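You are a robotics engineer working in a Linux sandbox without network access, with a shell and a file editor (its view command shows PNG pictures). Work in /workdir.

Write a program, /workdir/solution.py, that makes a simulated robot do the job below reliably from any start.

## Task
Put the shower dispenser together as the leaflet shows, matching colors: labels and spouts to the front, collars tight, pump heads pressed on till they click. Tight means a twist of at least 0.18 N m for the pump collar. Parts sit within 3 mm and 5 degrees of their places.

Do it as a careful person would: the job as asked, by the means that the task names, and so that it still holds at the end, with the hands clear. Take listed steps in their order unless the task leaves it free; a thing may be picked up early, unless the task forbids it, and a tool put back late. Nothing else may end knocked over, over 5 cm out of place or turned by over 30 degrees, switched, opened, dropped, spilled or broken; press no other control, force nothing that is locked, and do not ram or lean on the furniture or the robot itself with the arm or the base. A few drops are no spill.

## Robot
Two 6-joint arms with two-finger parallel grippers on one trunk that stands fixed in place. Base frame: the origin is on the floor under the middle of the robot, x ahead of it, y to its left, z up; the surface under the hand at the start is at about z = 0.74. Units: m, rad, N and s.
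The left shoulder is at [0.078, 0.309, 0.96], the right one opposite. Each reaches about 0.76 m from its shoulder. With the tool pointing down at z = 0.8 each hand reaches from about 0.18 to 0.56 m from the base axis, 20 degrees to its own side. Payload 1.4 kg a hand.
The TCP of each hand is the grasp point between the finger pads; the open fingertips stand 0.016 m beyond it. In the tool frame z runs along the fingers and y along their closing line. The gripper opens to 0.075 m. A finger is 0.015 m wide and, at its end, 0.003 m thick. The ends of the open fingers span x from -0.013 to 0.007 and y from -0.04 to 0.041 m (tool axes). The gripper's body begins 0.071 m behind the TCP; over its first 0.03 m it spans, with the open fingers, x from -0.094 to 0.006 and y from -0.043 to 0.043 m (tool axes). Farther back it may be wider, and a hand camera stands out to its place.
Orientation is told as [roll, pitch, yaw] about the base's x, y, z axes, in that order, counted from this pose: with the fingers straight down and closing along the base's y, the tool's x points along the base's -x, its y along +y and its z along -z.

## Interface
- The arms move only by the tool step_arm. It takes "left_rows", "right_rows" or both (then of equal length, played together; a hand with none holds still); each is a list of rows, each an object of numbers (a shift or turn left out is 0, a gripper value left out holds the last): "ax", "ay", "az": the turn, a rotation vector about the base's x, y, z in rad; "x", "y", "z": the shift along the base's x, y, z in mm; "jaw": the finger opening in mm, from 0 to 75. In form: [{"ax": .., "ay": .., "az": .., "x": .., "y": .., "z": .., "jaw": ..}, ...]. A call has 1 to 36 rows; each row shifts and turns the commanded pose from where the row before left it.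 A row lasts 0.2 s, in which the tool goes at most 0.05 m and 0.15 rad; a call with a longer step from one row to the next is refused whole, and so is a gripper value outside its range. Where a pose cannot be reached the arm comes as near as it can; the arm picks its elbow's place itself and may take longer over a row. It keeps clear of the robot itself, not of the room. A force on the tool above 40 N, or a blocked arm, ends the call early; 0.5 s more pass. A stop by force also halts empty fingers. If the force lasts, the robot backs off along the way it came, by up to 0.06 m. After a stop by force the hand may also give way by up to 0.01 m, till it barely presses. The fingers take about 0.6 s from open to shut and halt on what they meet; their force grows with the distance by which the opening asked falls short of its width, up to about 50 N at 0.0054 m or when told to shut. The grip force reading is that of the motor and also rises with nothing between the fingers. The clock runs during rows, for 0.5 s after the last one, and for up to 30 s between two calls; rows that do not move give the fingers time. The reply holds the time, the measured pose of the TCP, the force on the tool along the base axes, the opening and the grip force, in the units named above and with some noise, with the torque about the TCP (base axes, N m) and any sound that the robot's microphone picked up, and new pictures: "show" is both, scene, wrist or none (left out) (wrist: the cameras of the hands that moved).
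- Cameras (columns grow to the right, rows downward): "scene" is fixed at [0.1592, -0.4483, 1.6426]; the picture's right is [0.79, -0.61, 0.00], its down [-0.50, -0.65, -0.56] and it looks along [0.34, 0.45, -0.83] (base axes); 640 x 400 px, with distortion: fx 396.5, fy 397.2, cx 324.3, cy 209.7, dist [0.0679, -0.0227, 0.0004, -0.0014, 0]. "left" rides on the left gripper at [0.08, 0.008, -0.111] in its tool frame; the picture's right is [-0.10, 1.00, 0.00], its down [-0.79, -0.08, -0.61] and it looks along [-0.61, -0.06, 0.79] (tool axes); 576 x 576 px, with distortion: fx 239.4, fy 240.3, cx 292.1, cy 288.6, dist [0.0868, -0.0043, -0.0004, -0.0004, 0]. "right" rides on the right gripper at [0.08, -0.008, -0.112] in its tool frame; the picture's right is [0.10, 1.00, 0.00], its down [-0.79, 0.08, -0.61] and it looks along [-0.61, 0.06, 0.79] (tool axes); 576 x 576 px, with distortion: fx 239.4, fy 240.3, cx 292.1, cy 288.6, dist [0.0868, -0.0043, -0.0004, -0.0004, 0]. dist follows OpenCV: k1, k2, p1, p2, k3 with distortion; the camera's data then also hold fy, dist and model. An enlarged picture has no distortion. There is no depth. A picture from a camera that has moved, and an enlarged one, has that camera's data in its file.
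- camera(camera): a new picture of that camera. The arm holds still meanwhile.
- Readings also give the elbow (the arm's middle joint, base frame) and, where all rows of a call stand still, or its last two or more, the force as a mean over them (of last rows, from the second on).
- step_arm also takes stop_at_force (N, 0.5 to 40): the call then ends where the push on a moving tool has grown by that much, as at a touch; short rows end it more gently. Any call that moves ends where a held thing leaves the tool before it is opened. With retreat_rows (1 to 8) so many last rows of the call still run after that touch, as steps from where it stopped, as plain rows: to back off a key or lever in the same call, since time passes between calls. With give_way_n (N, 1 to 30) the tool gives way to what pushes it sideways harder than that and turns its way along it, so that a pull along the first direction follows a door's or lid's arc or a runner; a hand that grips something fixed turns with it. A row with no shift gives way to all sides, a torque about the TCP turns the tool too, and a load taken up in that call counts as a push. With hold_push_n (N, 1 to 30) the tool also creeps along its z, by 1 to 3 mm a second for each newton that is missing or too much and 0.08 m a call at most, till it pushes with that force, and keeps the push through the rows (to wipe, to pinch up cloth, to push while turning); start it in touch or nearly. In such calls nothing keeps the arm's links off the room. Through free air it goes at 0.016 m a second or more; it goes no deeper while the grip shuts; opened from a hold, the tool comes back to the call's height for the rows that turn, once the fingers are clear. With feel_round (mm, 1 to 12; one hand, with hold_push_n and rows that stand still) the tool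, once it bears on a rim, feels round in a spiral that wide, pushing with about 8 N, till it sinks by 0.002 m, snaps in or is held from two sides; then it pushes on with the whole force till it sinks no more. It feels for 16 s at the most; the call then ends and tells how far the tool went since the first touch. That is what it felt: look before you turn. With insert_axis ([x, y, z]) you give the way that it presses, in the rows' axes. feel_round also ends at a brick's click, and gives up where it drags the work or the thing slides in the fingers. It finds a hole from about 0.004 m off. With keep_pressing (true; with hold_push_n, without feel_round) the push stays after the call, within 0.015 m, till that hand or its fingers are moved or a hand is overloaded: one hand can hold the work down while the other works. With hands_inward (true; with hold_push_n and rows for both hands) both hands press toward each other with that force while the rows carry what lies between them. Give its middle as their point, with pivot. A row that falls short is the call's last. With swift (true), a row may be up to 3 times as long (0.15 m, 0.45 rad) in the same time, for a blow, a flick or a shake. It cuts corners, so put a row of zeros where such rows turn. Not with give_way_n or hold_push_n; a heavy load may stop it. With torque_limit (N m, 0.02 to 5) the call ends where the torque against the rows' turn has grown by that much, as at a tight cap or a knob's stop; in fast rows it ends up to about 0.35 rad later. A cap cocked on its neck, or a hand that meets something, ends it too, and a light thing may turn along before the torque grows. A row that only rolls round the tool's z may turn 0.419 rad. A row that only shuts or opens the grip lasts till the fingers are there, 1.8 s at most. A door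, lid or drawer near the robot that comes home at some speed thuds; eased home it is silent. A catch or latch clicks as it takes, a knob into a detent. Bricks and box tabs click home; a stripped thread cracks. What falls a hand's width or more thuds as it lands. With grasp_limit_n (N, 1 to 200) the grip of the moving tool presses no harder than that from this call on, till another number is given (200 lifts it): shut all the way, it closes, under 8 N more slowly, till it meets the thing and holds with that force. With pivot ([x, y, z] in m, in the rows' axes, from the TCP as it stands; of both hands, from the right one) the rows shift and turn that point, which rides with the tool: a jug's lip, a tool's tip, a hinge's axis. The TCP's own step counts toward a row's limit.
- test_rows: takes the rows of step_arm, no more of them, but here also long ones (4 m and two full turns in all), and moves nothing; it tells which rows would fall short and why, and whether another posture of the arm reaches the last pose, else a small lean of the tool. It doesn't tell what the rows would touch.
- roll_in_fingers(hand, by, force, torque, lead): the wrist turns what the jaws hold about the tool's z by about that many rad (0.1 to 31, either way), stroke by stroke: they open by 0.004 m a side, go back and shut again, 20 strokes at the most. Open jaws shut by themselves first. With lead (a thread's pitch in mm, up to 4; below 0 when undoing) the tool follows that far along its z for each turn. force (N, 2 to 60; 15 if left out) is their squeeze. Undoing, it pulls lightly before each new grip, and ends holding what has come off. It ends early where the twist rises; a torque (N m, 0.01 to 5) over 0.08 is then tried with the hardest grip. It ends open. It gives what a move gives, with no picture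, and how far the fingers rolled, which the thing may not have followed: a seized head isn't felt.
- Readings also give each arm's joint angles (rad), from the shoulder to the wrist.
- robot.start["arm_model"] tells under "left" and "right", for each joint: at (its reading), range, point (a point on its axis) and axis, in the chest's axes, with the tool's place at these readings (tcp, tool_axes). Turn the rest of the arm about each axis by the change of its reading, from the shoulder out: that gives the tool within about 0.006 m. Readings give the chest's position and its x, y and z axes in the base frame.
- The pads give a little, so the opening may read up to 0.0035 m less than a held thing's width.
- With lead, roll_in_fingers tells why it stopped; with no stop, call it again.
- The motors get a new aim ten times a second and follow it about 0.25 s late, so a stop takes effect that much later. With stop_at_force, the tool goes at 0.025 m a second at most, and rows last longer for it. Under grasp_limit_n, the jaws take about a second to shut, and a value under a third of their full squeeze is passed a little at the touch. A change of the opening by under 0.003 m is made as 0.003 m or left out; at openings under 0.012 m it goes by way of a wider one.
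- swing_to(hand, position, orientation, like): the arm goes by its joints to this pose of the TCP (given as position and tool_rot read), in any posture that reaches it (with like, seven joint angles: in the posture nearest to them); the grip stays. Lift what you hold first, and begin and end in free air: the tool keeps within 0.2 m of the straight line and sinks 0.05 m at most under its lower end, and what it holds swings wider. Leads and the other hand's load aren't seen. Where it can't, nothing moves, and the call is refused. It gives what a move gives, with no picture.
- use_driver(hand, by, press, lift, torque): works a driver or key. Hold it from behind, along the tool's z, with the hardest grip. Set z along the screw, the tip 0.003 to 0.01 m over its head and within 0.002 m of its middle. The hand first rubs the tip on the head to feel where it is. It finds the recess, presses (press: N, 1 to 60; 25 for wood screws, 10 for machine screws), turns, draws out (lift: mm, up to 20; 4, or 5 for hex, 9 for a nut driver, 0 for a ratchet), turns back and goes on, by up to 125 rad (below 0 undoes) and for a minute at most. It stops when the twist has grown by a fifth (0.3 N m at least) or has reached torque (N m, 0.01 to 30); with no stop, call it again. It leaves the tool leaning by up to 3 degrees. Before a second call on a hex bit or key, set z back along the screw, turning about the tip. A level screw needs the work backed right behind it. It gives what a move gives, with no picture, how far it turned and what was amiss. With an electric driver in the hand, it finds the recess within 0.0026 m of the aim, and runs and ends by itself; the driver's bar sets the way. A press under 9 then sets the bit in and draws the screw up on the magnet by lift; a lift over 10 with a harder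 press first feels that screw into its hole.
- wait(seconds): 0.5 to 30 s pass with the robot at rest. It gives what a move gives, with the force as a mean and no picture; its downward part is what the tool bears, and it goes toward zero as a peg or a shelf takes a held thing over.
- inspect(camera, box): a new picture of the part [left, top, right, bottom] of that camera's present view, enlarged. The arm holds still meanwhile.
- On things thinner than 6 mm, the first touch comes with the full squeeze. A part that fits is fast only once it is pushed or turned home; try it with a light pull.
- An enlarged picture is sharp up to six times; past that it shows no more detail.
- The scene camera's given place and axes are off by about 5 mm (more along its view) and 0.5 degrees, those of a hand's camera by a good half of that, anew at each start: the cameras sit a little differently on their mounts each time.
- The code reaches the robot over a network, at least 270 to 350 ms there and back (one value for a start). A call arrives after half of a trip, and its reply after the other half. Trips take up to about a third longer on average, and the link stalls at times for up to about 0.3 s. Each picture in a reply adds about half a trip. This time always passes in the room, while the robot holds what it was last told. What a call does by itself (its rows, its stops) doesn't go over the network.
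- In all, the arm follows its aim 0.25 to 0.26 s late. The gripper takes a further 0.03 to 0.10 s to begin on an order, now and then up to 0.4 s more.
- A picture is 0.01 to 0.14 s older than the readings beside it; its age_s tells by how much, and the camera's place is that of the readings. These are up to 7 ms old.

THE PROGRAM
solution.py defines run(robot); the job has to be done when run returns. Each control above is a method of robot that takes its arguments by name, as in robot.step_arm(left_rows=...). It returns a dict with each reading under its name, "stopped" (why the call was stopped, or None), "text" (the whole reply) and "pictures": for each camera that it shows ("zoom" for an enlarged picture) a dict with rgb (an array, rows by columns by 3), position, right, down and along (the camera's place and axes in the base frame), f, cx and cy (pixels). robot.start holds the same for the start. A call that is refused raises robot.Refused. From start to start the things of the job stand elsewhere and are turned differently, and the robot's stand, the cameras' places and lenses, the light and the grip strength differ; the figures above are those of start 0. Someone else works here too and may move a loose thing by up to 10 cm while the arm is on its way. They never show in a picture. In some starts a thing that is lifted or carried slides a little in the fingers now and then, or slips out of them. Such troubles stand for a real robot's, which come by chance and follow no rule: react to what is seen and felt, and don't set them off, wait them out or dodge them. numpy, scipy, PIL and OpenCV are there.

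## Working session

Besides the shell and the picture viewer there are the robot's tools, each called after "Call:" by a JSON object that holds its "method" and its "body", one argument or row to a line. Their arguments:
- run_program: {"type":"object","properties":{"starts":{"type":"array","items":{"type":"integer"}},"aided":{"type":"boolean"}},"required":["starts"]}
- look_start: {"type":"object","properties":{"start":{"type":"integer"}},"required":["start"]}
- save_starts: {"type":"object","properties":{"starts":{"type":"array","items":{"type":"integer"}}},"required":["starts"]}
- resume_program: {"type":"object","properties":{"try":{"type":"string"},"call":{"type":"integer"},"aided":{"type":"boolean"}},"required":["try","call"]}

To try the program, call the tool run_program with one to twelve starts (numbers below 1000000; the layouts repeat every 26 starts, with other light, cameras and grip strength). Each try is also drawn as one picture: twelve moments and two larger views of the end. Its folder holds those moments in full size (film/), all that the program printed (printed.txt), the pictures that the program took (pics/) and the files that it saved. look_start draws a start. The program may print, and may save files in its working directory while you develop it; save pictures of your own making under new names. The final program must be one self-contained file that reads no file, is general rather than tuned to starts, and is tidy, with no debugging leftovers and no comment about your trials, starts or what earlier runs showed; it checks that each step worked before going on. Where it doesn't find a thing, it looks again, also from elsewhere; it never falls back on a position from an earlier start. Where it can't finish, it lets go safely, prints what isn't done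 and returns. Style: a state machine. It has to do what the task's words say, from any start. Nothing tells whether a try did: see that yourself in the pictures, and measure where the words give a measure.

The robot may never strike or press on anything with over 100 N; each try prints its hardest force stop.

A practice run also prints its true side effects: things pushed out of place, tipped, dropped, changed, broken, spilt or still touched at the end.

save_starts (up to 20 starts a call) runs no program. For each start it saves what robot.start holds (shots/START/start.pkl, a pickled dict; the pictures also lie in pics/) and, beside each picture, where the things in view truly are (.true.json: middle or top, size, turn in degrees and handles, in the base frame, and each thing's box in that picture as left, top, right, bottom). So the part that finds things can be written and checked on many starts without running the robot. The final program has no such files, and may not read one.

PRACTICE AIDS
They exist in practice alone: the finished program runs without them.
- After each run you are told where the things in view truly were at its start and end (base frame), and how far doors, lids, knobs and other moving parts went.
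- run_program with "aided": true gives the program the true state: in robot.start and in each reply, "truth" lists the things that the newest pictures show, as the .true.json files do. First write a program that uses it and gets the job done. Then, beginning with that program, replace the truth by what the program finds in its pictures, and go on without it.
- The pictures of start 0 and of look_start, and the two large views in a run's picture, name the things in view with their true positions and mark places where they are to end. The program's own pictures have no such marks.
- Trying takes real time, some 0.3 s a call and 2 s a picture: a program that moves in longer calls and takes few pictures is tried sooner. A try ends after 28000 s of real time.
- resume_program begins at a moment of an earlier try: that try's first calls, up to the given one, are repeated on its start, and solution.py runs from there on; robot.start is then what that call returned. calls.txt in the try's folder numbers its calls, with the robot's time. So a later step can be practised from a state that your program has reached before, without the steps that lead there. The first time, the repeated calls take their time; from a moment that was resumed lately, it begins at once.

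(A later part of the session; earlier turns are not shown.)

```bash
cd /workdir && cat src/j_job.py
```

```text
# ------------------------------------------------------------------------------------------------------- the job

REGIONS = np.array([(-0.04, 0.0), (0.01, -0.26), (-0.05, 0.25), (0.13, 0.3), (0.12, 0.0), (-0.08, 0.42), (0.25, 0.42),
                    (-0.1, -0.4), (0.2, -0.38), (-0.12, -0.14), (0.25, 0.14)])
REGION_RADIUS = 0.15
PUMP_SEAT, COLLAR_SEAT, HEAD_SEAT = NECK_TOP - FLANGE, 117.0, 155.0
THREAD_LENGTH, THREAD_PITCH, COLLAR_PADS = 6.0, 3.0, 130.0
SQUEEZE, PAD_GIVE = 8 * MM, 4.5 * MM
LIGHT_GRIP, FULL_GRIP = 15, 200
TIGHT = 0.38                        # as it is read: the twist that is asked for, and twice the wrist's friction
MOST_FAILURES, MOST_TROUBLES = 9, 40


def disc(middle, radius):
    a = np.arange(8) * np.pi / 4
    return middle + np.c_[radius * np.cos(a), radius * np.sin(a), np.zeros(8)]


def yaw_of(T):
    return np.arctan2(T[Y, X], T[X, X])


@dataclass(eq=False)
class Step:
    """A part, and its place in the frame of the part that bears it."""
    thing: Thing
    support: Thing
    place: np.ndarray
    screwed: bool = False
    turned: float = 0.0
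    done: bool = False
    failures: int = 0

    @property
    def goal(self):
        return self.support.pose @ self.place

    @property
    def nearest_goal(self):
        """Of the poses that the part may have in its place, the one nearest to the pose that it has."""
        kind, yaw = self.thing.kind, yaw_of(inverse(self.goal) @ self.thing.pose)
        return self.goal @ turn(Z, yaw if kind.round else max(np.array(kind.yaws) * DEG, key=lambda a: np.cos(a - yaw)))

    @property
    def fitted(self):
        thing, off = self.thing, inverse(self.nearest_goal) @ self.thing.pose
        return (not thing.mislabelled and length(apply(off, thing.shape.centre[None])[0] - thing.shape.centre) < 3 * MM
                and length(rotvec(off)) < 4.5 * DEG)


class Job:
    """The state machine. Each state does its work, checks it and returns the next state."""

    def __init__(self, robot):
        self.world = World(robot.start)
        self.planner = Planner(self.world)
        self.driver = Driver(robot, self.world, self.planner)
        self.stages, self.step, self.move = [], None, None
        self.origin = None          # where the held part was taken
        self.rims = []              # that the held part has yet to pass
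        self.turns = None           # the grips of a stroke on a collar
        self.misses = self.setbacks = self.troubles = 0     # at this rim, with this grip, and in all

    # Looking

    def rest_pose(self, arm):
        return arm.joints(shift(0.27, 0.37 * arm.side, 1.06) @ leaning(0.0, 12 * DEG))

    def go(self, arm, q, jaw=None):
        """Takes an arm to some joint angles; the other one makes way if it has to."""
        other, travel = self.world.other(arm), self.driver.travel
        if self.planner.apart(arm, np.linspace(arm.q, q, 8)[1:]).min() < 0.045 or not travel(arm, q, jaw):
            travel(other, self.rest_pose(other))
            if not travel(arm, q, jaw):
                raise Trouble(f'there is no free way for the {arm.name} arm')

    def view(self, arm, points, heading, elevation, distance, busy=None):
        q = self.planner.viewpoint(arm, points, heading, elevation, distance, busy)
        if q is not None and np.abs(q - arm.q).max() > 0.02:
            self.go(arm, q, None if arm.held else OPEN)
        return q is not None

    def look(self, arm, points, border, *things, insist=()):
        """Takes a picture of some points. Tells for each thing whether it is where it is thought to be."""
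        picture = self.driver.picture(arm, points, border)
        return [self.world.watch(picture, thing, thing in insist) for thing in things]

    def examine(self, thing):
        """Looks at a thing from new sides, till it is seen where it is thought to be."""
        arms = sorted(self.world.arms, key=lambda arm: -arm.side * thing.centre[Y])
        for heading, elevation in ((-30, 50), (-70, 30)):
            for arm in arms:
                if self.view(arm, thing.points, arm.side * heading * DEG, elevation * DEG, 0.28 + thing.shape.radius,
                             self.world.other(arm).q[None]):
                    if self.look(arm, thing.points, 0.03, *thing.bearers[::-1], thing, insist=[*thing.bearers, thing])[-1]:
                        return True
        return False

    def scan(self, arm, middle, heading, wanted, radius=REGION_RADIUS):
        """Looks at a part of the table, for the wanted things among others."""
        world = self.world
        if not self.view(arm, disc(middle + [0, 0, 0.02], 0.5 * radius), heading, 62 * DEG, 0.46):
            return None
        picture = self.driver.picture(arm, disc(middle + [0, 0, 0.02], radius + 0.04))
        for thing in world.known():
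            if length(thing.centre - middle) < radius + 0.12:
                world.watch(picture, thing)
        for thing in wanted:
            if not thing.known:
                world.search(picture, thing, middle, radius + 0.03)
        return picture

    def find(self, thing, near):
        """Searches the table for a thing, from where it was expected outwards, with both hands' cameras."""
        world = self.world
        thing.known = False
        regions = apply(world.board, np.c_[REGIONS, np.zeros(len(REGIONS))])
        regions = [np.r_[near[:2], MAT], *regions[np.argsort(length(regions - near))]]
        for second in (False, True):
            for middle in regions:
                arm = world.arms[int((middle[Y] < 0) != (second and abs(middle[Y]) < 0.22))]
                other = world.other(arm)
                if length((other.pose[:3, 3] - middle)[:2]) < 0.2:
                    self.go(other, self.rest_pose(other))
                self.scan(arm, middle, arm.side * (0.7 if second and middle[Y] * arm.side > 0.22 else -0.3), [thing])
                if thing.known:
                    return
        raise Trouble(f'the {thing.name} is nowhere to be seen')

    def locate(self, step):
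        """Finds a part that has gone out of sight: in its place if it was last seen over that, else on the table."""
        thing, near = step.thing, step.thing.centre
        if length((thing.pose - step.goal)[:2, 3]) < 0.02 and thing.tilt < 30 * DEG:
            thing.restart(step.support, step.nearest_goal, spread([1.5, 1.5, 5], [3, 3, 8]))
            thing.known = self.examine(thing)
        if not thing.known:
            self.find(thing, near)

    def bearers(self):
        """What the part goes on, and what else tells where that is."""
        world, step = self.world, self.step
        if step.support is world.holder:
            return [world.holder] + world.bottles * (step.thing.kind is YOKE)
        bottle = [step.support, *step.support.bearers][-2]
        return [bottle] + [thing for thing in world.known(step.thing) if bottle in thing.bearers]

    def post(self, arm, points, busy):
        """Sets the idle hand's camera to watch some points from its own side."""
        self.view(self.world.other(arm), points, arm.side * 55 * DEG, 30 * DEG, 0.34, busy)

    def watch_joint(self):
        """Looks at the part and at what it goes on with both cameras, and sees that both are there."""
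        arm, thing, bearers = self.move.arm, self.step.thing, self.bearers()
        points = np.vstack([thing.points, apply(self.step.nearest_goal, thing.shape.points)])
        own = self.look(arm, points, 0.02, thing, *bearers, insist=[thing])
        other = self.look(self.world.other(arm), points, 0.02, *bearers, thing, insist=[bearers[0], thing])
        if not any(own[1:] + other[:-1]):
            self.world.holder.known = False
            raise Trouble(f'the {bearers[0].name} is not where it was')
        if not (own[0] or other[-1]):
            raise Trouble(f'the {thing.name} is not where it should be')

    # States: finding out what to do

    def survey(self):
        """Finds the holder and the parts, and reads from the dots which bottle goes where."""
        world, (left, right) = self.world, self.world.arms
        for arm in world.arms:
            fingers = apply(arm.pose, np.array([(x, y, z) for x, z in ((0, 0.016), (-0.05, -0.03)) for y in (-0.05, 0.05)]))
            world.check_mount(self.driver.picture(arm, fingers, 0.01), arm)
        for x, y in ((0.5, 0.05), (0.55, -0.1), (0.55, 0.2), (0.4, 0.0)):
            if not world.holder.known:
                self.scan(left, np.array([x, y, MAT]), -0.3, [world.holder], 0.2)
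        if not world.holder.known:
            raise Trouble('the holder is nowhere to be seen')
        middles = apply(world.board, np.c_[REGIONS, np.zeros(len(REGIONS))])
        dots = world.read_dots(self.scan(left, middles[0], -0.4, [world.trough]))
        for region, heading in ((2, -0.1), (3, 0.0), (3, -0.8), (3, 0.7)):
            if region == 2 or not all(np.diff(np.sort(bottle.label))[-1] > 0.7 for bottle in world.bottles):
                self.scan(left, middles[region], heading, world.bottles + world.heads)
        dots += world.read_dots(self.scan(right, middles[0], 0.4, [world.trough]))
        self.scan(right, middles[1], 0.1, [world.rack, world.yoke] + world.collars)
        if not world.rack.known:
            self.find(world.rack, middles[1])
        for pump, y in zip(world.pumps, (0.05, 0.0, -0.05)):
            pump.restart(world.rack, world.rack.pose @ shift(0, y, (119 - FLANGE) * MM), spread([1, 1, 0.3], [1, 1, 0.1]),
                         (0, 0, FLANGE * MM))
            pump.known = True
        for thing in world.things:
            if not thing.known:
                self.find(thing, middles[2 if thing.tint in COLOURS else 0 if thing is world.trough else 1])
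        self.lay_out(max(permutations(range(3)), key=lambda order: dots[range(3), order].sum()))
        return self.choose

    def lay_out(self, sockets):
        """Lists the leaflet's steps, given the socket of each colour."""
        world, holder = self.world, self.world.holder
        from_left = sorted(range(3), key=lambda k: -sockets[k])
        bottles, heads = [world.bottles[k] for k in from_left], [world.heads[k] for k in from_left]
        collars = sorted(world.collars, key=lambda collar: -collar.centre[Y])
        self.stages = [
            [Step(world.trough, holder, shift(-33.35 * MM, 0, FLOOR * MM))],
            [Step(world.bottles[k], holder, shift(SOCKET_X * MM, SOCKETS[sockets[k]] * MM, FLOOR * MM))
             for k in from_left[::-1]],
            [Step(world.yoke, holder, shift(SOCKET_X * MM, 0, (FLOOR + SHOULDER) * MM))],
            [Step(pump, bottle, shift(z=PUMP_SEAT * MM)) for pump, bottle in zip(world.pumps, bottles)],
            [Step(collar, bottle, shift(z=(COLLAR_SEAT + THREAD_LENGTH) * MM)) for collar, bottle in zip(collars, bottles)],
            [Step(collar, bottle, shift(z=COLLAR_SEAT * MM), True) for collar, bottle in zip(collars, bottles)],
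            [Step(head, pump, shift(z=(HEAD_SEAT - PUMP_SEAT) * MM)) for head, pump in zip(heads, world.pumps)][::-1]]

    def choose(self):
        """Picks the next part of the leaflet's present step, and the way to move it."""
        world = self.world
        steps = next(([step for step in stage if not step.done] for stage in self.stages
                      if not all(step.done for step in stage)), None)
        if steps is None:
            return self.review
        if any(arm.held for arm in world.arms) and (world.holder.known or self.setbacks > 2):
            return self.carry
        if max(step.failures for step in steps) >= MOST_FAILURES:
            return self.finish
        if not world.holder.known:
            world.holder.known = self.examine(world.holder)
            if not world.holder.known:
                self.find(world.holder, world.holder.centre)
            return self.choose
        steps.sort(key=lambda step: (step.thing.known, step.failures, step.thing.tilt > 30 * DEG))
        for self.step in steps:
            thing = self.step.thing
            if self.step.screwed:
                return self.reach
            if not thing.known:
                self.locate(self.step)
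                self.step.done = self.step.fitted
                return self.choose
            thing.face_label()
            self.move = self.planner.move(thing, self.step.goal)
            if self.move:
                return self.approach
        raise Trouble(f'no grip reaches the {self.step.thing.name}')

    # States: taking a part to its place

    def over(self, thing, grip):
        """The tool's pose on a thing, and how far above it the fingertips are well over the thing."""
        tool = thing.pose @ grip
        near = thing.points[length((thing.points - tool[:3, 3])[:, :2]) < 0.06]
        return tool, max(near[:, Z].max() - tool[Z, 3], 0.0) + TIPS_OVER

    def post_at_place(self, also):
        move, thing = self.move, self.step.thing
        over = shift(z=np.array([0.0, thing.kind.entry, thing.kind.rims[-1][0] * MM + OVER_RIM])) @ move.target
        points = np.vstack([apply(over[-1], thing.shape.points), disc(over[-1, :3, 3], 0.012)])
        self.post(move.arm, points, np.vstack([also, move.arm.joints(over @ move.grip)]))

    def approach(self):
        """Puts one hand's camera on watch and the other hand over the part, and sees that the part is still there."""
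        world, move, thing = self.world, self.move, self.step.thing
        arm = move.arm
        tool, height = self.over(thing, move.grip)
        if move.final:
            self.post_at_place(arm.joints(shift(z=height) @ tool))
        self.go(arm, arm.joints(shift(z=height) @ tool), opening(move.width, FINGER_ROOM + 3 * MM))
        thing.loosen(spread([2, 2, 0.1], [0.1, 0.1, 2]), about=thing.shape.centre)
        things = [*thing.bearers[::-1], thing]
        seen = self.look(arm, thing.points, 0.02, *things, insist=things)
        if not seen[-1]:
            gone = things[0] if seen[0] is False and things[0] is world.rack else thing
            near, gone.known = gone.centre, False
            if not world.search(self.driver.picture(arm), gone, near, 0.13):
                self.find(gone, near)
            return self.choose
        change = twist_of(inverse(tool) @ thing.pose @ move.grip)
        same = length(change[:3]) < 0.012 and length(change[3:]) < 12 * DEG and not thing.mislabelled
        return self.grasp if same else self.choose

    def grasp(self):
        """Takes the part, lifts it, and sees how it sits in the fingers."""
        driver, move, thing = self.driver, self.move, self.step.thing
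        arm = move.arm
        tool, height = self.over(thing, move.grip)
        driver.glide(arm, shift(z=height - 0.012) @ tool, shift(z=0.004) @ tool, jaw=opening(move.width, FINGER_ROOM))
        self.look(arm, thing.points, 0.01, thing, insist=[thing])
        driver.settle(arm, thing.pose @ move.grip, (0, 0, PAD), 1.5 * MM)
        driver.set_jaw(arm, max(move.width - SQUEEZE, 0.0))
        if abs(arm.width - move.width) > PAD_GIVE:
            raise Trouble(f'the fingers closed to {arm.width / MM:.0f} mm on the {thing.name}')
        self.origin, self.setbacks = thing.pose, 0
        thing.hang_on(arm)
        arm.held = thing
        pad = apply(thing.local @ move.grip, np.array([[0, 0, PAD]]))[0]
        thing.local = shift(y=-pad[Y]) @ thing.local
        thing.loosen(spread([1, 1, 1], 2), arm.pose, apply(move.grip, np.array([[0, 0, PAD]]))[0])
        driver.glide(arm, shift(z=thing.kind.lift) @ arm.pose, pace=0.02)
        if not self.look(arm, thing.points, 0.015, thing, insist=[thing])[0]:
            raise Trouble(f'the {thing.name} is not in the hand as it should be')
        return self.carry

    def place(self, height):
        """The pose of the held part at a height over where it is to go."""
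        move, step = self.move, self.step
        if not move.final:
            return shift(z=height) @ move.target
        aside = np.interp(height, (12 * MM, 22 * MM), step.thing.kind.aside) * MM
        return step.goal @ shift(aside, 0, height) @ turn(Z, yaw_of(inverse(step.goal) @ move.target))

    def target(self, height):
        return self.place(height) @ inverse(self.step.thing.local)

    def miss(self):
        """How far the held part's foot is beside its way down, and how high it is over its place."""
        thing = self.step.thing
        foot = apply(thing.pose, thing.kind.foot)
        height = apply(inverse(self.place(0.0)), foot)[:, Z].mean()
        return length((foot - apply(self.place(height), thing.kind.foot))[:, :2]).mean(), height

    def aim(self, height):
        """Moves the held part to a height on its way down: by a nudge if it is nearly there."""
        arm, thing, tool = self.move.arm, self.step.thing, self.target(height)
        beside, over = self.miss()
        if beside > 0.006 or abs(over - height) > 0.016 or length(rotvec(tool @ inverse(arm.pose))) > 2 * DEG:
            self.driver.glide(arm, tool)
        else:
            self.driver.nudge(arm, tool, apply(thing.local, thing.kind.foot))

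    def carry(self):
        """Takes the part over its place, or over a place where it can be gripped anew."""
        step, thing, arm = self.step, self.step.thing, self.move.arm
        thing.face_label()
        self.move = move = (self.planner.move(thing, step.goal, self.setbacks < 3)
                            or Move(arm, inverse(thing.local), arm.width, self.origin, False, 0.0))
        if not move.final:
            self.go(arm, arm.joints(self.target(0.03)))
            return self.put_down
        self.go(arm, arm.joints(self.target(thing.kind.entry)))
        self.post_at_place(arm.q)
        self.rims, self.misses = list(thing.kind.rims), 0
        thing.loosen(spread(0.5, 0.7), arm.pose, inverse(thing.local)[:3, 3])
        self.world.holder.loosen(spread([1.5, 1.5, 0], [0, 0, 0.7]))
        for bearer in [step.support, *step.support.bearers][:-1]:
            bearer.loosen(spread([0.4, 0.4, 0], 0.2))
        return self.align

    def align(self):
        """Lines the part up just over the next rim, under both cameras."""
        height, leeway = self.rims[0][0] * MM + OVER_RIM, self.rims[0][1] * MM
        if self.miss()[1] > height + OVER_WAY:
            self.aim(height + 0.004)
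        for k in range(10):
            if k in (0, 1, 3, 6):
                self.watch_joint()
            if self.step.thing.mislabelled:
                return self.carry
            beside, over = self.miss()
            if beside < leeway * (0.65 + 0.06 * k) and over < height + 0.005:
                break
            self.aim(height)
        return self.enter

    def enter(self):
        """Takes the part through the rim. If it stays on top, it is lifted and lined up again."""
        arm, thing, rim = self.move.arm, self.step.thing, self.rims[0][0] * MM
        for depth in (0.007, 0.010):
            self.driver.nudge(arm, self.target(rim - depth), apply(thing.local, thing.kind.foot), 0.35)
            if self.miss()[1] < rim - 0.005:
                break
        else:
            self.watch_joint()
        if self.miss()[1] < rim - 0.003:
            self.rims, self.misses = self.rims[1:], 0
            return self.align if self.rims else self.lower
        self.misses += 1
        if self.misses > 3:
            raise Trouble(f'the {thing.name} does not go into its place')
        self.driver.glide(arm, self.target(rim + OVER_RIM))
        return self.align

    def lower(self):
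        """Lets the part down into its place."""
        arm, thing = self.move.arm, self.step.thing
        if thing.kind is HEAD:
            return self.press
        for depth in (0.002, 0.005):
            if self.miss()[1] > 1.5 * MM:
                self.driver.glide(arm, self.target(-depth), pace=0.008)
        if self.miss()[1] > 4 * MM + thing.kind.drop:
            raise Trouble(f'the {thing.name} does not go down into its place')
        return self.release

    def press(self):
        return self.release

    def put_down(self):
        arm, thing = self.move.arm, self.step.thing
        self.look(arm, thing.points, 0.015, thing, insist=[thing])
        self.driver.glide(arm, self.target(0.008), self.target(-0.003), pace=0.008)
        return self.release

    def release(self):
        driver, move, step = self.driver, self.move, self.step
        arm, thing = move.arm, step.thing
        height = self.miss()[1]
        thing.hang_on(step.support if move.final else Room)
        arm.held = None
        driver.set_jaw(arm, opening(move.width, RELEASE_ROOM))
        thing.local = inverse(thing.parent.pose) @ shift(z=-height) @ thing.pose
        thing.loosen(spread([1.5, 1.5, 2], [1.5, 1.5, 2]), about=thing.shape.centre)
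        driver.glide(arm, shift(z=self.over(thing, move.grip)[1]) @ arm.pose, pace=0.015)
        return self.verify

    def verify(self):
        """Sees where the part has got to, and whether that is its place."""
        step, thing, arm = self.step, self.step.thing, self.move.arm
        if not self.move.final:
            thing.known = bool(self.look(arm, thing.points, 0.02, thing, insist=[thing])[0])
            step.failures += 1
            return self.choose
        seen = [self.look(each, thing.points, 0.02, *self.bearers(), thing)[-1] for each in (arm, self.world.other(arm))]
        if not (any(seen) and step.fitted):
            thing.loosen(spread(2, 2), about=thing.shape.centre)
            thing.known = self.examine(thing) or step.screwed
        if not (thing.known and step.fitted):
            raise Trouble(f'the {thing.name} is not in its place')
        if thing.kind.round:
            thing.rename(turn(Z, -yaw_of(thing.local)))
        self.world.belief.learn(step.support, thing, inverse(step.support.pose) @ step.nearest_goal,
                                np.diag(spread([0.8, 0.8, 0.5], [0.4, 0.4, 1.5]) ** -2))
        step.done = True
        return self.choose

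    # States: screwing a collar down

    def pads(self):
        return apply(self.step.support.pose, np.array([[0, 0, COLLAR_PADS * MM]]))[0]

    def stroke(self):
        """The tool's poses along a stroke on the collar."""
        return shift(*self.pads()) @ self.turns

    def reach(self):
        """Brings a hand's fingers round a collar that sits on its bottle, under the other hand's camera."""
        collar, width = self.step.thing, COLLAR.widths[0]
        arm, self.turns = self.planner.stroke(collar, self.pads(), width)
        if arm is None or len(self.turns) < 5:
            raise Trouble(f'no hand can turn the {collar.name}')
        self.move = Move(arm, self.turns[0], width, self.step.goal, True, 0.0)
        above = arm.joints(shift(z=0.04) @ self.stroke()[0])
        busy = np.vstack([above, arm.joints(self.stroke()[::2])])
        self.post(arm, collar.points, busy)
        self.go(arm, above, opening(width, RELEASE_ROOM + 2 * MM))
        self.post(arm, collar.points, busy)
        self.world.holder.loosen(spread([1.5, 1.5, 0], [0, 0, 0.7]))
        self.watch_joint()
        self.driver.glide(arm, self.stroke()[0])
        return self.screw

    def pinch(self, force):
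        """Shuts the fingers on the collar at the start of a stroke."""
        arm, collar = self.move.arm, self.step.thing
        self.world.holder.loosen(spread([1, 1, 0], [0, 0, 0.7]))
        bearers = self.bearers()
        self.look(self.world.other(arm), collar.points, 0.03, *bearers, collar, insist=bearers[:1])
        self.driver.settle(arm, self.stroke()[0], (0, 0, PAD), 2 * MM)
        self.driver.set_jaw(arm, 0.0, grasp_limit_n=force)
        if abs(arm.width - self.move.width) > PAD_GIVE:
            raise Trouble(f'the fingers closed to {arm.width / MM:.0f} mm on the {collar.name}')

    def unpinch(self, angle):
        """Eases off and opens the fingers, after the collar has been turned by an angle."""
        arm, collar = self.move.arm, self.step.thing
        self.driver.glide(arm, arm.pose)
        self.driver.set_jaw(arm, opening(self.move.width, RELEASE_ROOM + MM), grasp_limit_n=FULL_GRIP)
        self.step.turned += angle
        collar.local[Z, 3] = max(collar.local[Z, 3] - THREAD_PITCH * MM * angle / (2 * np.pi), COLLAR_SEAT * MM)
        collar.loosen(spread([0.1, 0.1, 0.5], 0.1))

    def screw(self):
        """One stroke with a light grip, which slips once the collar is down."""
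        arm, step = self.move.arm, self.step
        thread = 2 * np.pi * THREAD_LENGTH / THREAD_PITCH + 25 * DEG
        if step.turned > thread * (1.6 + 0.4 * step.failures):
            raise Trouble(f'the {step.thing.name} does not get tight')
        self.pinch(LIGHT_GRIP)
        left = int(np.ceil((thread - step.turned) / STROKE_STEP))
        q = arm.joints(self.stroke()[:left + 1 if left > 0 else None])
        self.driver.bear(arm, np.vstack([arm.q, q[1:]]), 4.0, self.pads())
        self.unpinch((len(q) - 1) * STROKE_STEP)
        self.driver.follow(arm, np.vstack([arm.q, q[-2::-1]]))
        return self.screw if step.turned < thread else self.cinch

    def cinch(self):
        """Turns the collar on with the full grip in small steps, till the twist shows that it is tight."""
        driver, arm = self.driver, self.move.arm
        self.pinch(FULL_GRIP)
        q = resample(arm.joints(self.stroke()[:5]), np.full(4, 2))
        for k in range(1, len(q)):
            driver.bear(arm, q[k - 1:k + 1], 6.0, self.pads())
            tight = k > 1 and driver.reply[arm.name + '_torque'][Z] > TIGHT
            if tight:
                break
        self.unpinch(k * STROKE_STEP / 2)
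        if not tight:
            driver.follow(arm, np.vstack([arm.q, q[k - 1::-1]]))
            return self.screw
        driver.glide(arm, shift(z=0.04) @ arm.pose, pace=0.015)
        return self.verify

    # States: trouble, and the end

    def recover(self):
        """Takes stock after a trouble: opens a hand that holds nothing that it can carry, and lifts the hands clear."""
        self.troubles += 1
        self.setbacks += 1
        if self.troubles > MOST_TROUBLES:
            return self.finish if self.troubles < MOST_TROUBLES + 3 else self.report
        if self.step:
            self.step.failures += 1
        for arm in self.world.arms:
            if arm.held and arm.width < self.move.width - PAD_GIVE:
                arm.held.hang_on(Room)
                arm.held.known, arm.held = False, None
            if self.move and arm is self.move.arm and not arm.held and arm.jaw < self.move.width:
                self.driver.glide(arm, arm.pose)
                self.driver.set_jaw(arm, opening(self.move.width, RELEASE_ROOM), grasp_limit_n=FULL_GRIP)
            self.driver.rise(arm)
        return self.choose if self.stages else self.survey

    def review(self):
        """Takes the hands away and looks at the whole dispenser from both sides."""
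        world = self.world
        steps = list({step.thing: step for stage in self.stages for step in stage}.values())
        things = [world.holder] + [step.thing for step in steps]
        points = np.vstack([thing.points for thing in things])
        for thing in things:
            thing.loosen(spread(0.7, [0.3, 0.3, 2 if thing.kind is HEAD else 0.3]))
        for arm in world.arms:
            if self.view(arm, points, -arm.side * 35 * DEG, 40 * DEG, 0.38):
                self.look(arm, points, 0.01, *things, insist=things[:1])
        for step in steps:
            step.done = step.fitted or self.examine(step.thing) and step.fitted
        return self.finish

    def finish(self):
        for arm in self.world.arms:
            self.go(arm, self.rest_pose(arm), OPEN)
        return self.report

    def report(self):
        left = dict.fromkeys(step.thing.name for stage in self.stages for step in stage if not step.done)
        print('The dispenser is together.' if self.stages and not left else f"Not done: {', '.join(left) or 'all'}.")


def run(robot):
    job = Job(robot)
    state = job.survey
    while state:
        try:
            state = state()
        except (Trouble, robot.Refused) as trouble:
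            print(f'Trouble in the state {state.__name__}: {trouble}')
            state = job.recover
```

```bash
cd /workdir && cat src/a_geometry.py src/b_shapes.py src/e_arm.py
```

```text
"""Puts the shower dispenser together.

The readings of the arms are some degrees off and their joints stick, so the program keeps one joint estimate of
the arms' errors and of all parts. Every picture corrects it by matching the parts' outlines. A state machine takes
the parts through the leaflet's steps and checks each of them before it goes on.

Units are m, rad and N; shapes are given in mm. A pose is a 4 x 4 matrix, a twist is (shift, turn).
"""
from dataclasses import dataclass, field
from functools import lru_cache
from itertools import permutations

import cv2
import numpy as np
from scipy.spatial.transform import Rotation

MM = 1e-3
DEG = np.pi / 180
X, Y, Z = 0, 1, 2
TABLE, MAT = 0.740, 0.748


# ------------------------------------------------------------------------------------------------- rigid motions

def shift(x=0.0, y=0.0, z=0.0):
    """Translations; arrays give a stack of them."""
    T = np.tile(np.eye(4), np.broadcast(x, y, z).shape + (1, 1))
    T[..., X, 3], T[..., Y, 3], T[..., Z, 3] = x, y, z
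    return T


def turn(axis, angle):
    """Rotations about a coordinate axis; an array gives a stack of them."""
    T = np.tile(np.eye(4), np.shape(angle) + (1, 1))
    a, b = (axis + 1) % 3, (axis + 2) % 3
    T[..., a, a] = T[..., b, b] = np.cos(angle)
    T[..., b, a], T[..., a, b] = np.sin(angle), -np.sin(angle)
    return T


def pose(R, p):
    T = shift(*p)
    T[:3, :3] = R
    return T


def inverse(T):
    return np.linalg.inv(T)


def apply(T, points):
    return points @ np.swapaxes(T[..., :3, :3], -1, -2) + T[..., None, :3, 3]


def skew(v):
    return np.cross(np.eye(3), np.asarray(v)[..., None, :])


def rotvec(T):
    return Rotation.from_matrix(T[..., :3, :3]).as_rotvec()


def sweep(w):
    """Maps a twist's linear part to the shift that it gives while it turns by w."""
    a, W = max(np.linalg.norm(w), 1e-4), skew(w)
    return np.eye(3) + (1 - np.cos(a)) / a ** 2 * W + (a - np.sin(a)) / a ** 3 * W @ W


def motion(twist):
    return pose(Rotation.from_rotvec(twist[3:]).as_matrix(), sweep(twist[3:]) @ twist[:3])


def twist_of(T):
    w = rotvec(T)
    return np.r_[np.linalg.solve(sweep(w), T[:3, 3]), w]


def adjoint(T):
    R = T[:3, :3]
    return np.block([[R, skew(T[:3, 3]) @ R], [np.zeros((3, 3)), R]])


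def length(v):
    return np.linalg.norm(v, axis=-1)


def unit(v):
    return v / (length(v)[..., None] + 1e-30)


def ramp(value, zero, one):
    return np.clip((value - zero) / (one - zero), 0, 1)


def spread(shifts, turns):
    """Standard deviations of a twist, from mm and degrees."""
    return np.r_[np.ones(3) * shifts * MM, np.ones(3) * turns * DEG]


# ---------------------------------------------------------------------------------------------------- kinematics

SIDES = {'left': 1.0, 'right': -1.0}
DOWN = turn(Y, np.pi)
UPPER_ARM, FOREARM, WRIST = 0.264, np.array([0.245, 0.0, 0.06]), 0.074
TCP = np.array([0.044, 0.0, 0.1663])
ELBOW_BEND = np.arctan2(FOREARM[Z], FOREARM[X])
AXES = (Z, Y, Y, Y, X, Z)
LINKS = (np.eye(4), shift(x=0.02), shift(z=UPPER_ARM) @ turn(Y, -np.pi / 2), shift(*FOREARM) @ turn(Y, -np.pi / 2),
         shift(z=-WRIST), np.eye(4))
LOWEST = np.array([-1.9, -1.536, ELBOW_BEND + 0.2, -1.536, -1.536, -2.059])
HIGHEST = np.array([1.9, 2.059, 2.8, 1.536, 1.536, 2.059])


def chain(base, q):
    """The frames of the six joints and of the tool, for joint angles of shape (..., 6)."""
    frames = [base]
    for k, (link, axis) in enumerate(zip(LINKS, AXES)):
        frames.append(frames[-1] @ link @ turn(axis, q[..., k]))
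    return np.stack(frames[1:] + [frames[-1] @ DOWN @ shift(*TCP)], -3)


def joint_twists(frames):
    """The twist that each joint gives the tool, as the columns of a matrix."""
    axes = frames[np.arange(6), :3, AXES]
    return np.c_[np.cross(frames[:6, :3, 3], axes), axes].T


def joints_for(base, tool):
    """Joint angles for tool poses. Out of reach the elbow's angle goes on falling, beyond its limit."""
    T = inverse(base) @ tool
    wrist = T[..., :3, 3] - T[..., :3, :3] @ TCP
    yaw = np.arctan2(wrist[..., Y], wrist[..., X])
    M = turn(Z, -yaw) @ T @ DOWN
    pitch = np.arctan2(M[..., X, Z], M[..., Z, Z])
    out = np.hypot(wrist[..., X], wrist[..., Y]) - LINKS[1][X, 3] + WRIST * np.sin(pitch)
    up = wrist[..., Z] + WRIST * np.cos(pitch)
    fore = length(FOREARM)
    cosine = (out ** 2 + up ** 2 - UPPER_ARM ** 2 - fore ** 2) / (2 * UPPER_ARM * fore)
    bend = np.arccos(np.clip(cosine, -1, 1)) - np.maximum(cosine - 1, 0)
    shoulder = np.arctan2(out, up) - np.arctan2(fore * np.sin(bend), UPPER_ARM + fore * np.cos(bend))
    elbow = bend + ELBOW_BEND
    return np.stack([yaw, shoulder, elbow, pitch + np.pi - shoulder - elbow, -np.arcsin(np.clip(M[..., Y, Z], -1, 1)),
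                     np.arctan2(M[..., Y, X], M[..., Y, Y])], -1)


def leaning(heading, lean):
    """The tool's orientation with a level closing line, leaning from straight down towards the heading."""
    return turn(Z, heading) @ turn(Y, -np.asarray(lean)) @ DOWN


# -------------------------------------------------------------------------------------------------------- shapes

def ring(x0, x1, y0, y1, z, r=0.0, steps=4):
    """The counter-clockwise outline of a level rectangle with corners of radius r."""
    a = np.linspace(0, np.pi / 2, steps if r else 1) + np.arange(4)[:, None] * np.pi / 2
    x = np.array([[x1 - r], [x0 + r], [x0 + r], [x1 - r]]) + r * np.cos(a)
    y = np.array([[y1 - r], [y1 - r], [y0 + r], [y0 + r]]) + r * np.sin(a)
    return np.c_[x.ravel(), y.ravel(), np.full(a.size, z)]


def centred(x, y, z, r=0.0):
    return ring(-x, x, -y, y, z, r)


def lathe(*profile, y=0.0, steps=28):
    a = np.arange(steps) * 2 * np.pi / steps
    return [np.c_[max(r, 0.01) * np.cos(a), y + max(r, 0.01) * np.sin(a), np.full(steps, z)] for r, z in profile]


def closed(*rings):
    first, last = (0.999 * r.mean(0) + 0.001 * r for r in (rings[0], rings[-1]))
    return [first, *rings, last]


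def block(x0, x1, y0, y1, z0, z1, r=0.0):
    return closed(ring(x0, x1, y0, y1, z0, r), ring(x0, x1, y0, y1, z1, r))


class Shape:
    """A surface made of lofts, each a list of equally long rings. Solids give edges and take up room, details
    give only edges, and fillers only hide what is behind them."""

    def __init__(self, solids, details=(), fillers=()):
        ends, normals, triangles = [], [], []
        for k, loft in enumerate([*solids, *details, *fillers]):
            V = np.array(loft, float) * MM
            W = np.roll(V, -1, 1)
            N = unit(np.cross(W[1:] - V[:-1], V[1:] - W[:-1]))
            triangles += [np.stack([V[:-1], W[:-1], W[1:]], 2), np.stack([V[:-1], W[1:], V[1:]], 2)]
            if k < len(solids) + len(details):
                ends += [np.stack([V[1:-1], W[1:-1]], 2), np.stack([V[:-1], V[1:]], 2)]
                normals += [np.stack([N[:-1], N[1:]], 2), np.stack([np.roll(N, 1, 1), N], 2)]
        self.ends = np.vstack([e.reshape(-1, 2, 3) for e in ends])
        self.normals = np.vstack([n.reshape(-1, 2, 3) for n in normals])
        self.sharp = (self.normals[:, 0] * self.normals[:, 1]).sum(1) < 0.5
        t = np.vstack([t.reshape(-1, 3, 3) for t in triangles])
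        self.triangles = t[length(np.cross(t[:, 1] - t[:, 0], t[:, 2] - t[:, 0])) > 2e-7]
        self.pieces = [np.vstack(loft) * MM for loft in solids]
        low, high = (np.array([f(piece, 0) for piece in self.pieces]) for f in (np.min, np.max))
        self.middles, self.halves = (low + high) / 2, (high - low) / 2
        diagonal = np.array([np.abs(p - m)[:, :2].sum(1).max() for p, m in zip(self.pieces, self.middles)])
        self.corners = np.minimum((self.halves[:, :2].sum(1) - diagonal) / (2 - 2 ** 0.5), self.halves[:, :2].min(1))
        self.centre = (low.min(0) + high.max(0)) / 2
        self.radius = length(np.vstack(self.pieces) - self.centre).max()
        grids = [np.meshgrid(*[np.linspace(a, b, int((b - a) / 0.03) + 2) for a, b in zip(*box)])
                 for box in zip(low, high)]
        self.points = np.vstack([np.stack(g, -1).reshape(-1, 3) for g in grids])

    def distance(self, points):
        """How far points of the shape's frame are from its solids; negative inside."""
        d = np.abs(points[..., None, :] - self.middles) - self.halves
        x, y = d[..., X] + self.corners, d[..., Y] + self.corners
        side = np.hypot(np.maximum(x, 0), np.maximum(y, 0)) + np.minimum(np.maximum(x, y), 0) - self.corners
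        return (np.hypot(np.maximum(side, 0), np.maximum(d[..., Z], 0))
                + np.minimum(np.maximum(side, d[..., Z]), 0)).min(-1)


PITCH, SOCKET_X, FLOOR, BLOCK_TOP = 68.0, 25.5, 8.0, 36.0
SHOULDER, NECK_TOP, FLANGE, STEM_TOP = 106.3, 129.0, 108.0, 144.0
SOCKETS = (-PITCH, 0.0, PITCH)


def holder_shape():
    half, top = 26.7, BLOCK_TOP
    solids = [[centred(61.5, 106, 0, 4), centred(62.5, 107, 0, 4), centred(62.5, 107, FLOOR, 4)],
              [ring(-12.5, 61.5, -104, 104, FLOOR, 4), ring(-11.5, 62.5, -107, 107, FLOOR, 4),
               ring(-11.5, 62.5, -107, 107, top, 4), ring(-10.5, 61.5, -106, 106, top, 4)],
              block(-62.5, -55.2, -107, 107, FLOOR, 13), block(-55.2, -11.5, 97.3, 107, FLOOR, 13.7),
              block(-55.2, -11.5, -107, -97.3, FLOOR, 13.7)]
    sockets = [[ring(SOCKET_X - h, SOCKET_X + h, y - h, y + h, z, 2)
                for h, z in ((half + 1, top), (half, top), (half, FLOOR), (half - 1, FLOOR))] for y in SOCKETS]
    walls = [(-106, -PITCH - 27.2), (27.2 - PITCH, -27.2), (27.2, PITCH - 27.2), (PITCH + 27.2, 106)]
    fillers = [block(-61.5, 61.5, -106, 106, 0, FLOOR - 0.1), block(-10.5, SOCKET_X - 27.2, -106, 106, 1, top - 0.1),
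               block(SOCKET_X + 27.2, 61.5, -106, 106, 1, top - 0.1)]
    return Shape(solids, sockets, fillers + [block(-10.5, 61.5, a, b, 1, top - 0.1) for a, b in walls])


def bottle_shape():
    body = closed(*[centred(h, h, z, r) for h, z, r in ((24.5, 0, 3.3), (25.6, 0.4, 4), (26, 1.5, 4.3), (26, 103, 4.3),
                                                        (25.2, 105.3, 4), (23.5, SHOULDER, 3.3))])
    neck = lathe((12, SHOULDER), (12, 118), (12.4, 119.5), (12.4, 127), (11.4, NECK_TOP), (8.4, NECK_TOP), (8.4, 107))
    return Shape([body, neck])


def pump_shape():
    return Shape([lathe((0, 0), (1.3, 0), (2.5, 2.5), (2.5, 68), steps=12),
                  lathe((2.5, 68), (7.1, 78), (7.1, FLANGE)),
                  lathe((7.1, FLANGE), (11.5, FLANGE), (11.5, 111), (7, 111)),
                  lathe((7, 111), (7, 125), (6, 126), (4, 126)),
                  lathe((4, 126), (4, 142.8), (3, STEM_TOP), (0, STEM_TOP), steps=20)])


def head_shape():
    body = lathe((0, 0), (11, 0), (11, 12), (12.5, 13.5), (12.5, 21.5), (12.05, 22.55), (11, 23), (0, 23))
    spout = closed(*[ring(-4, 4, 15.5, 22.5, x, 1.5)[:, [2, 0, 1]] for x in (-45.5, -11)])
    return Shape([body, spout])


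def trough_shape():
    shape = Shape([closed(centred(19, 94, 0, 3), centred(20.5, 95.5, 1.5, 4.5), centred(20.5, 95.5, 15, 4.5),
                          centred(18.5, 93.5, 15, 3), centred(18.5, 93.5, 2, 3))])
    shape.sharp[:] = False
    return shape


def yoke_shape():
    plate = [centred(21, 99, 0), centred(22, 100, 0), centred(22, 100, 6), centred(21, 99, 6)]
    holes = [lathe((14.6, 6), (13.6, 6), (13.6, 0), (14.6, 0), y=y) for y in SOCKETS]
    bars = [(-99.5, -PITCH - 14), (14 - PITCH, -14), (14, PITCH - 14), (PITCH + 14, 99.5)]
    fillers = [block(-21.5, 21.5, a, b, 0.1, 5.9) for a, b in bars]
    return Shape([plate], holes, fillers + [block(a, a + 7.5, -99.5, 99.5, 0.1, 5.9) for a in (-21.5, 14)])


def rack_shape():
    return Shape([block(-20, 20, -90, 90, 111, 119), block(-20, 20, 80, 90, 0, 111), block(-20, 20, -90, -80, 0, 111)])


def collar_shape():
    return Shape([lathe((12.6, 15), (12.6, 0), (15.5, 0), (15.5, 18), (7.5, 18), (7.5, 15), (12.6, 15))])


@lru_cache(maxsize=64)
def hand_shape(jaw):
    """The fingers at an opening in mm, and the gripper's body, in the tool's frame."""
    h = jaw / 2
    cuts = ((-61, -91.3, 5.2, 3, 33), (-31.1, -48.1, 5.2, 2.3, 15.8), (-11, -28.9, 5.2, 0.7, 7.7),
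            (11.9, -9.3, 7.4, 0, 1.9), (14.9, -4.5, 4.9, 0, 2))
    shape = Shape([closed(*[ring(a, b, h + inner, h + outer, z) for z, a, b, inner, outer in cuts]),
                   closed(*[ring(a, b, -h - outer, -h - inner, z) for z, a, b, inner, outer in cuts])],
                  fillers=[block(-94, 8, -38 - h, 38 + h, -100, -57), block(-75, -13, -31, 31, -200, -100)])
    shape.sharp[:] = False
    return shape


FINGER_BALLS = np.array([(x, y, z, r) for xs, y, z, r in (
    ((3.5, -2), 1, 13.5, 2.5), ((3.5, -5, -12), 2, 4, 3), ((2.5, -10, -22), 4, -8, 4), ((0, -16, -32), 7, -22, 6.5),
    ((-3, -25, -48), 11, -38, 10), ((-9, -33, -56, -78), 17, -58, 16)) for x in xs]) * MM
BODY_BALLS = np.array([(x, y, -82, 17) for x in (-9, -44, -79) for y in (-28, 0, 28)] + [
    (-44, 0, -110, 33), (-44, 0, -140, 33), (-44, 0, -166, 45), (20, 2, -118, 7), (55, 5, -120, 7),
    (88, 8.5, -122.5, 17)]) * MM
TIPS, FINGERS = 16, 2 * len(FINGER_BALLS)


def hand_balls(jaw, side):
    """Balls (x, y, z, radius) that fill a hand, from the fingertips back."""
    finger = FINGER_BALLS + [0, jaw / 2, 0, 0]
    return np.vstack([np.stack([finger, finger * [1, -1, 1, 1]], 1).reshape(-1, 4), BODY_BALLS * [1, side, 1, 1]])


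# ------------------------------------------------------------------------------------------------------ the arms

STIFFNESS = np.array([80.0, 80.0, 80.0, 10.0, 10.0, 10.0])
PLAY = np.array([0.17, 0.0, 0.0, 0.17, 0.2, 0.22]) * DEG
SAG = np.array([0.0, 0.007, 0.0, 0.0, 0.0, 0.0])
HAND_WEIGHT, HAND_CENTRE = np.array([0.0, 0.0, -8.0]), np.array([-0.035, 0.0, -0.11])
OPEN = 75 * MM


class Arm:
    """One arm. Its angles q are those of the links; the commands lead them by what friction takes."""

    def __init__(self, belief, name, start):
        self.name, self.side = name, SIDES[name]
        self.mount = shift(0.06, 0.3 * self.side, 0.96)
        self.base = Frame(belief, Room, self.mount, spread(8, 0.6))
        self.offset = JointErrors(belief, np.array([0.5, 0.5, 0.5, 2.8, 2.2, 2.8]) * DEG)
        self.posture = JointErrors(belief, np.array([0.12, 0.25, 0.25, 0.4, 0.3, 0.25]) * DEG)
        self.wander = JointErrors(belief, np.array([0.08, 0.12, 0.1, 0.15, 0.15, 0.15]) * DEG)
        self.lead = np.array([[-0.47, -0.85, -0.85, -0.7, -0.65, -0.6], [0.47, 0.8, 0.5, 0.9, 0.75, 0.7]]) * DEG
        self.command = self.link = joints_for(self.mount, self.read_pose(start))
        self.jaw = self.width = start[name + '_gripper_width']
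        self.held, self.adrift = None, False
        self.lens = Lens(start['pictures'][name])
        self.eye = inverse(self.read_pose(start)) @ Picture(start['pictures'][name], None).read
        self.camera = Frame(belief, self, self.eye, spread(3.2, 0.25))
        self.solved = (None, None)

    def read_pose(self, reply):
        R = Rotation.from_euler('xyz', reply[self.name + '_tool_rot']).as_matrix()
        return pose(R, reply[self.name + '_position']) @ DOWN

    @property
    def errors(self):
        return self.offset.value + self.posture.value + self.wander.value + SAG * self.link

    @property
    def q(self):
        return self.link + self.errors

    @property
    def frames(self):
        key = self.q.tobytes() + self.base.local.tobytes()
        if key != self.solved[0]:
            self.solved = key, chain(self.base.pose, self.q)
        return self.solved[1]

    @property
    def pose(self):
        return self.frames[-1]

    def jacobian(self):
        J = self.base.jacobian()
        J[:, self.offset.slot] = J[:, self.posture.slot] = J[:, self.wander.slot] = joint_twists(self.frames)
        return J

    def joints(self, tools):
        return joints_for(self.base.pose, tools)

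    def tools(self, q):
        return chain(self.base.pose, q)[..., -1, :, :]

    def margin(self, q):
        """How far the joints are from their nearest limit, both as they are and as they are read."""
        slack = np.abs(self.offset.value) / 2
        middle = q - self.offset.value / 2
        return (np.minimum(middle - LOWEST, HIGHEST - middle) - slack).min(-1)

    def balls(self, q, jaw):
        """Balls that fill the hand and the forearm, for joint angles of shape (..., 6)."""
        frames = chain(self.base.pose, q)
        hand = hand_balls(jaw, self.side)
        elbow, wrist = frames[..., 2, None, :3, 3], frames[..., 3, None, :3, 3]
        forearm = wrist + (elbow - wrist) * np.array([[0.0], [0.25], [0.5], [0.75]])
        return np.concatenate([apply(frames[..., -1, :, :], hand[:, :3]), forearm], -2), np.r_[hand[:, 3], [0.05] * 4]

    def take_reading(self, tool, moved=False):
        """Works out where the links are from where the motors are, with the play between them."""
        read = joints_for(self.mount, tool)
        frames = chain(self.mount, read)
        weight = np.r_[HAND_WEIGHT, np.cross(apply(frames[-1], HAND_CENTRE[None])[0], HAND_WEIGHT)]
        load = weight @ joint_twists(frames) / STIFFNESS - (self.command - read)
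        link = np.where(np.abs(load) > 0.1 * DEG, read + PLAY * np.sign(load),
                        np.clip(self.link, read - PLAY, read + PLAY))
        gone = np.abs(link - self.link)
        self.wander.fade(np.exp(-gone.max() / 0.5 - np.minimum(gone / DEG, 0.15) - (0.02 if moved else 0.003)))
        self.posture.fade(np.full(6, np.exp(-(gone.max() / 0.8) ** 2)))
        self.link = link

    def commands(self, path):
        """The commands that take the links along a path of angles. Friction is taken up before the start; a joint
        that is to go on keeps the lead at which it sticks now, and one that is to stay gets half of that."""
        steps, lead = np.diff(path, axis=0), self.command - self.link
        ahead = np.abs(path[-1] - path[:-1]) + np.abs(steps)
        fresh = np.where(steps > 0, self.lead[1], self.lead[0]) * (0.8 + 0.2 * ramp(np.abs(steps), 0, DEG))
        stuck = (np.abs(steps) < DEG) & (lead * fresh > fresh ** 2) & (np.abs(lead) < 1.6 * DEG)
        moving = (ahead > 0.15 * DEG) & (np.abs(steps) > 0.02 * DEG)
        leads = np.where(moving, np.where(stuck, lead, fresh), np.clip(lead / 2, *(self.lead / 2)))
        commands = path[1:] + leads
        if np.abs(leads[0] - lead).max() > 0.8 * DEG:
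            commands = np.vstack([path[0] + 0.8 * leads[0], commands])
        return commands - self.errors - SAG * (commands - self.q)

    def give_under(self, q, force, point):
        """By how much the commands must lead at some joint angles for the tool to press with a force at a point."""
        return np.r_[force, np.cross(point, force)] @ joint_twists(chain(self.base.pose, q)) / STIFFNESS

    def learn_friction(self, path):
        """After a free move: notes by how much the joints that went far stay behind their commands."""
        last = path[-1] - path[max(len(path) - 4, 0)]
        steady = (np.abs(last) > 0.8 * DEG) & (last * (path[-1] - path[-2]) > 0)
        for j in np.nonzero(steady)[0]:
            row = int(last[j] > 0)
            self.lead[row, j] += 0.2 * np.clip(self.command[j] - self.link[j] - self.lead[row, j], -DEG, DEG)
```

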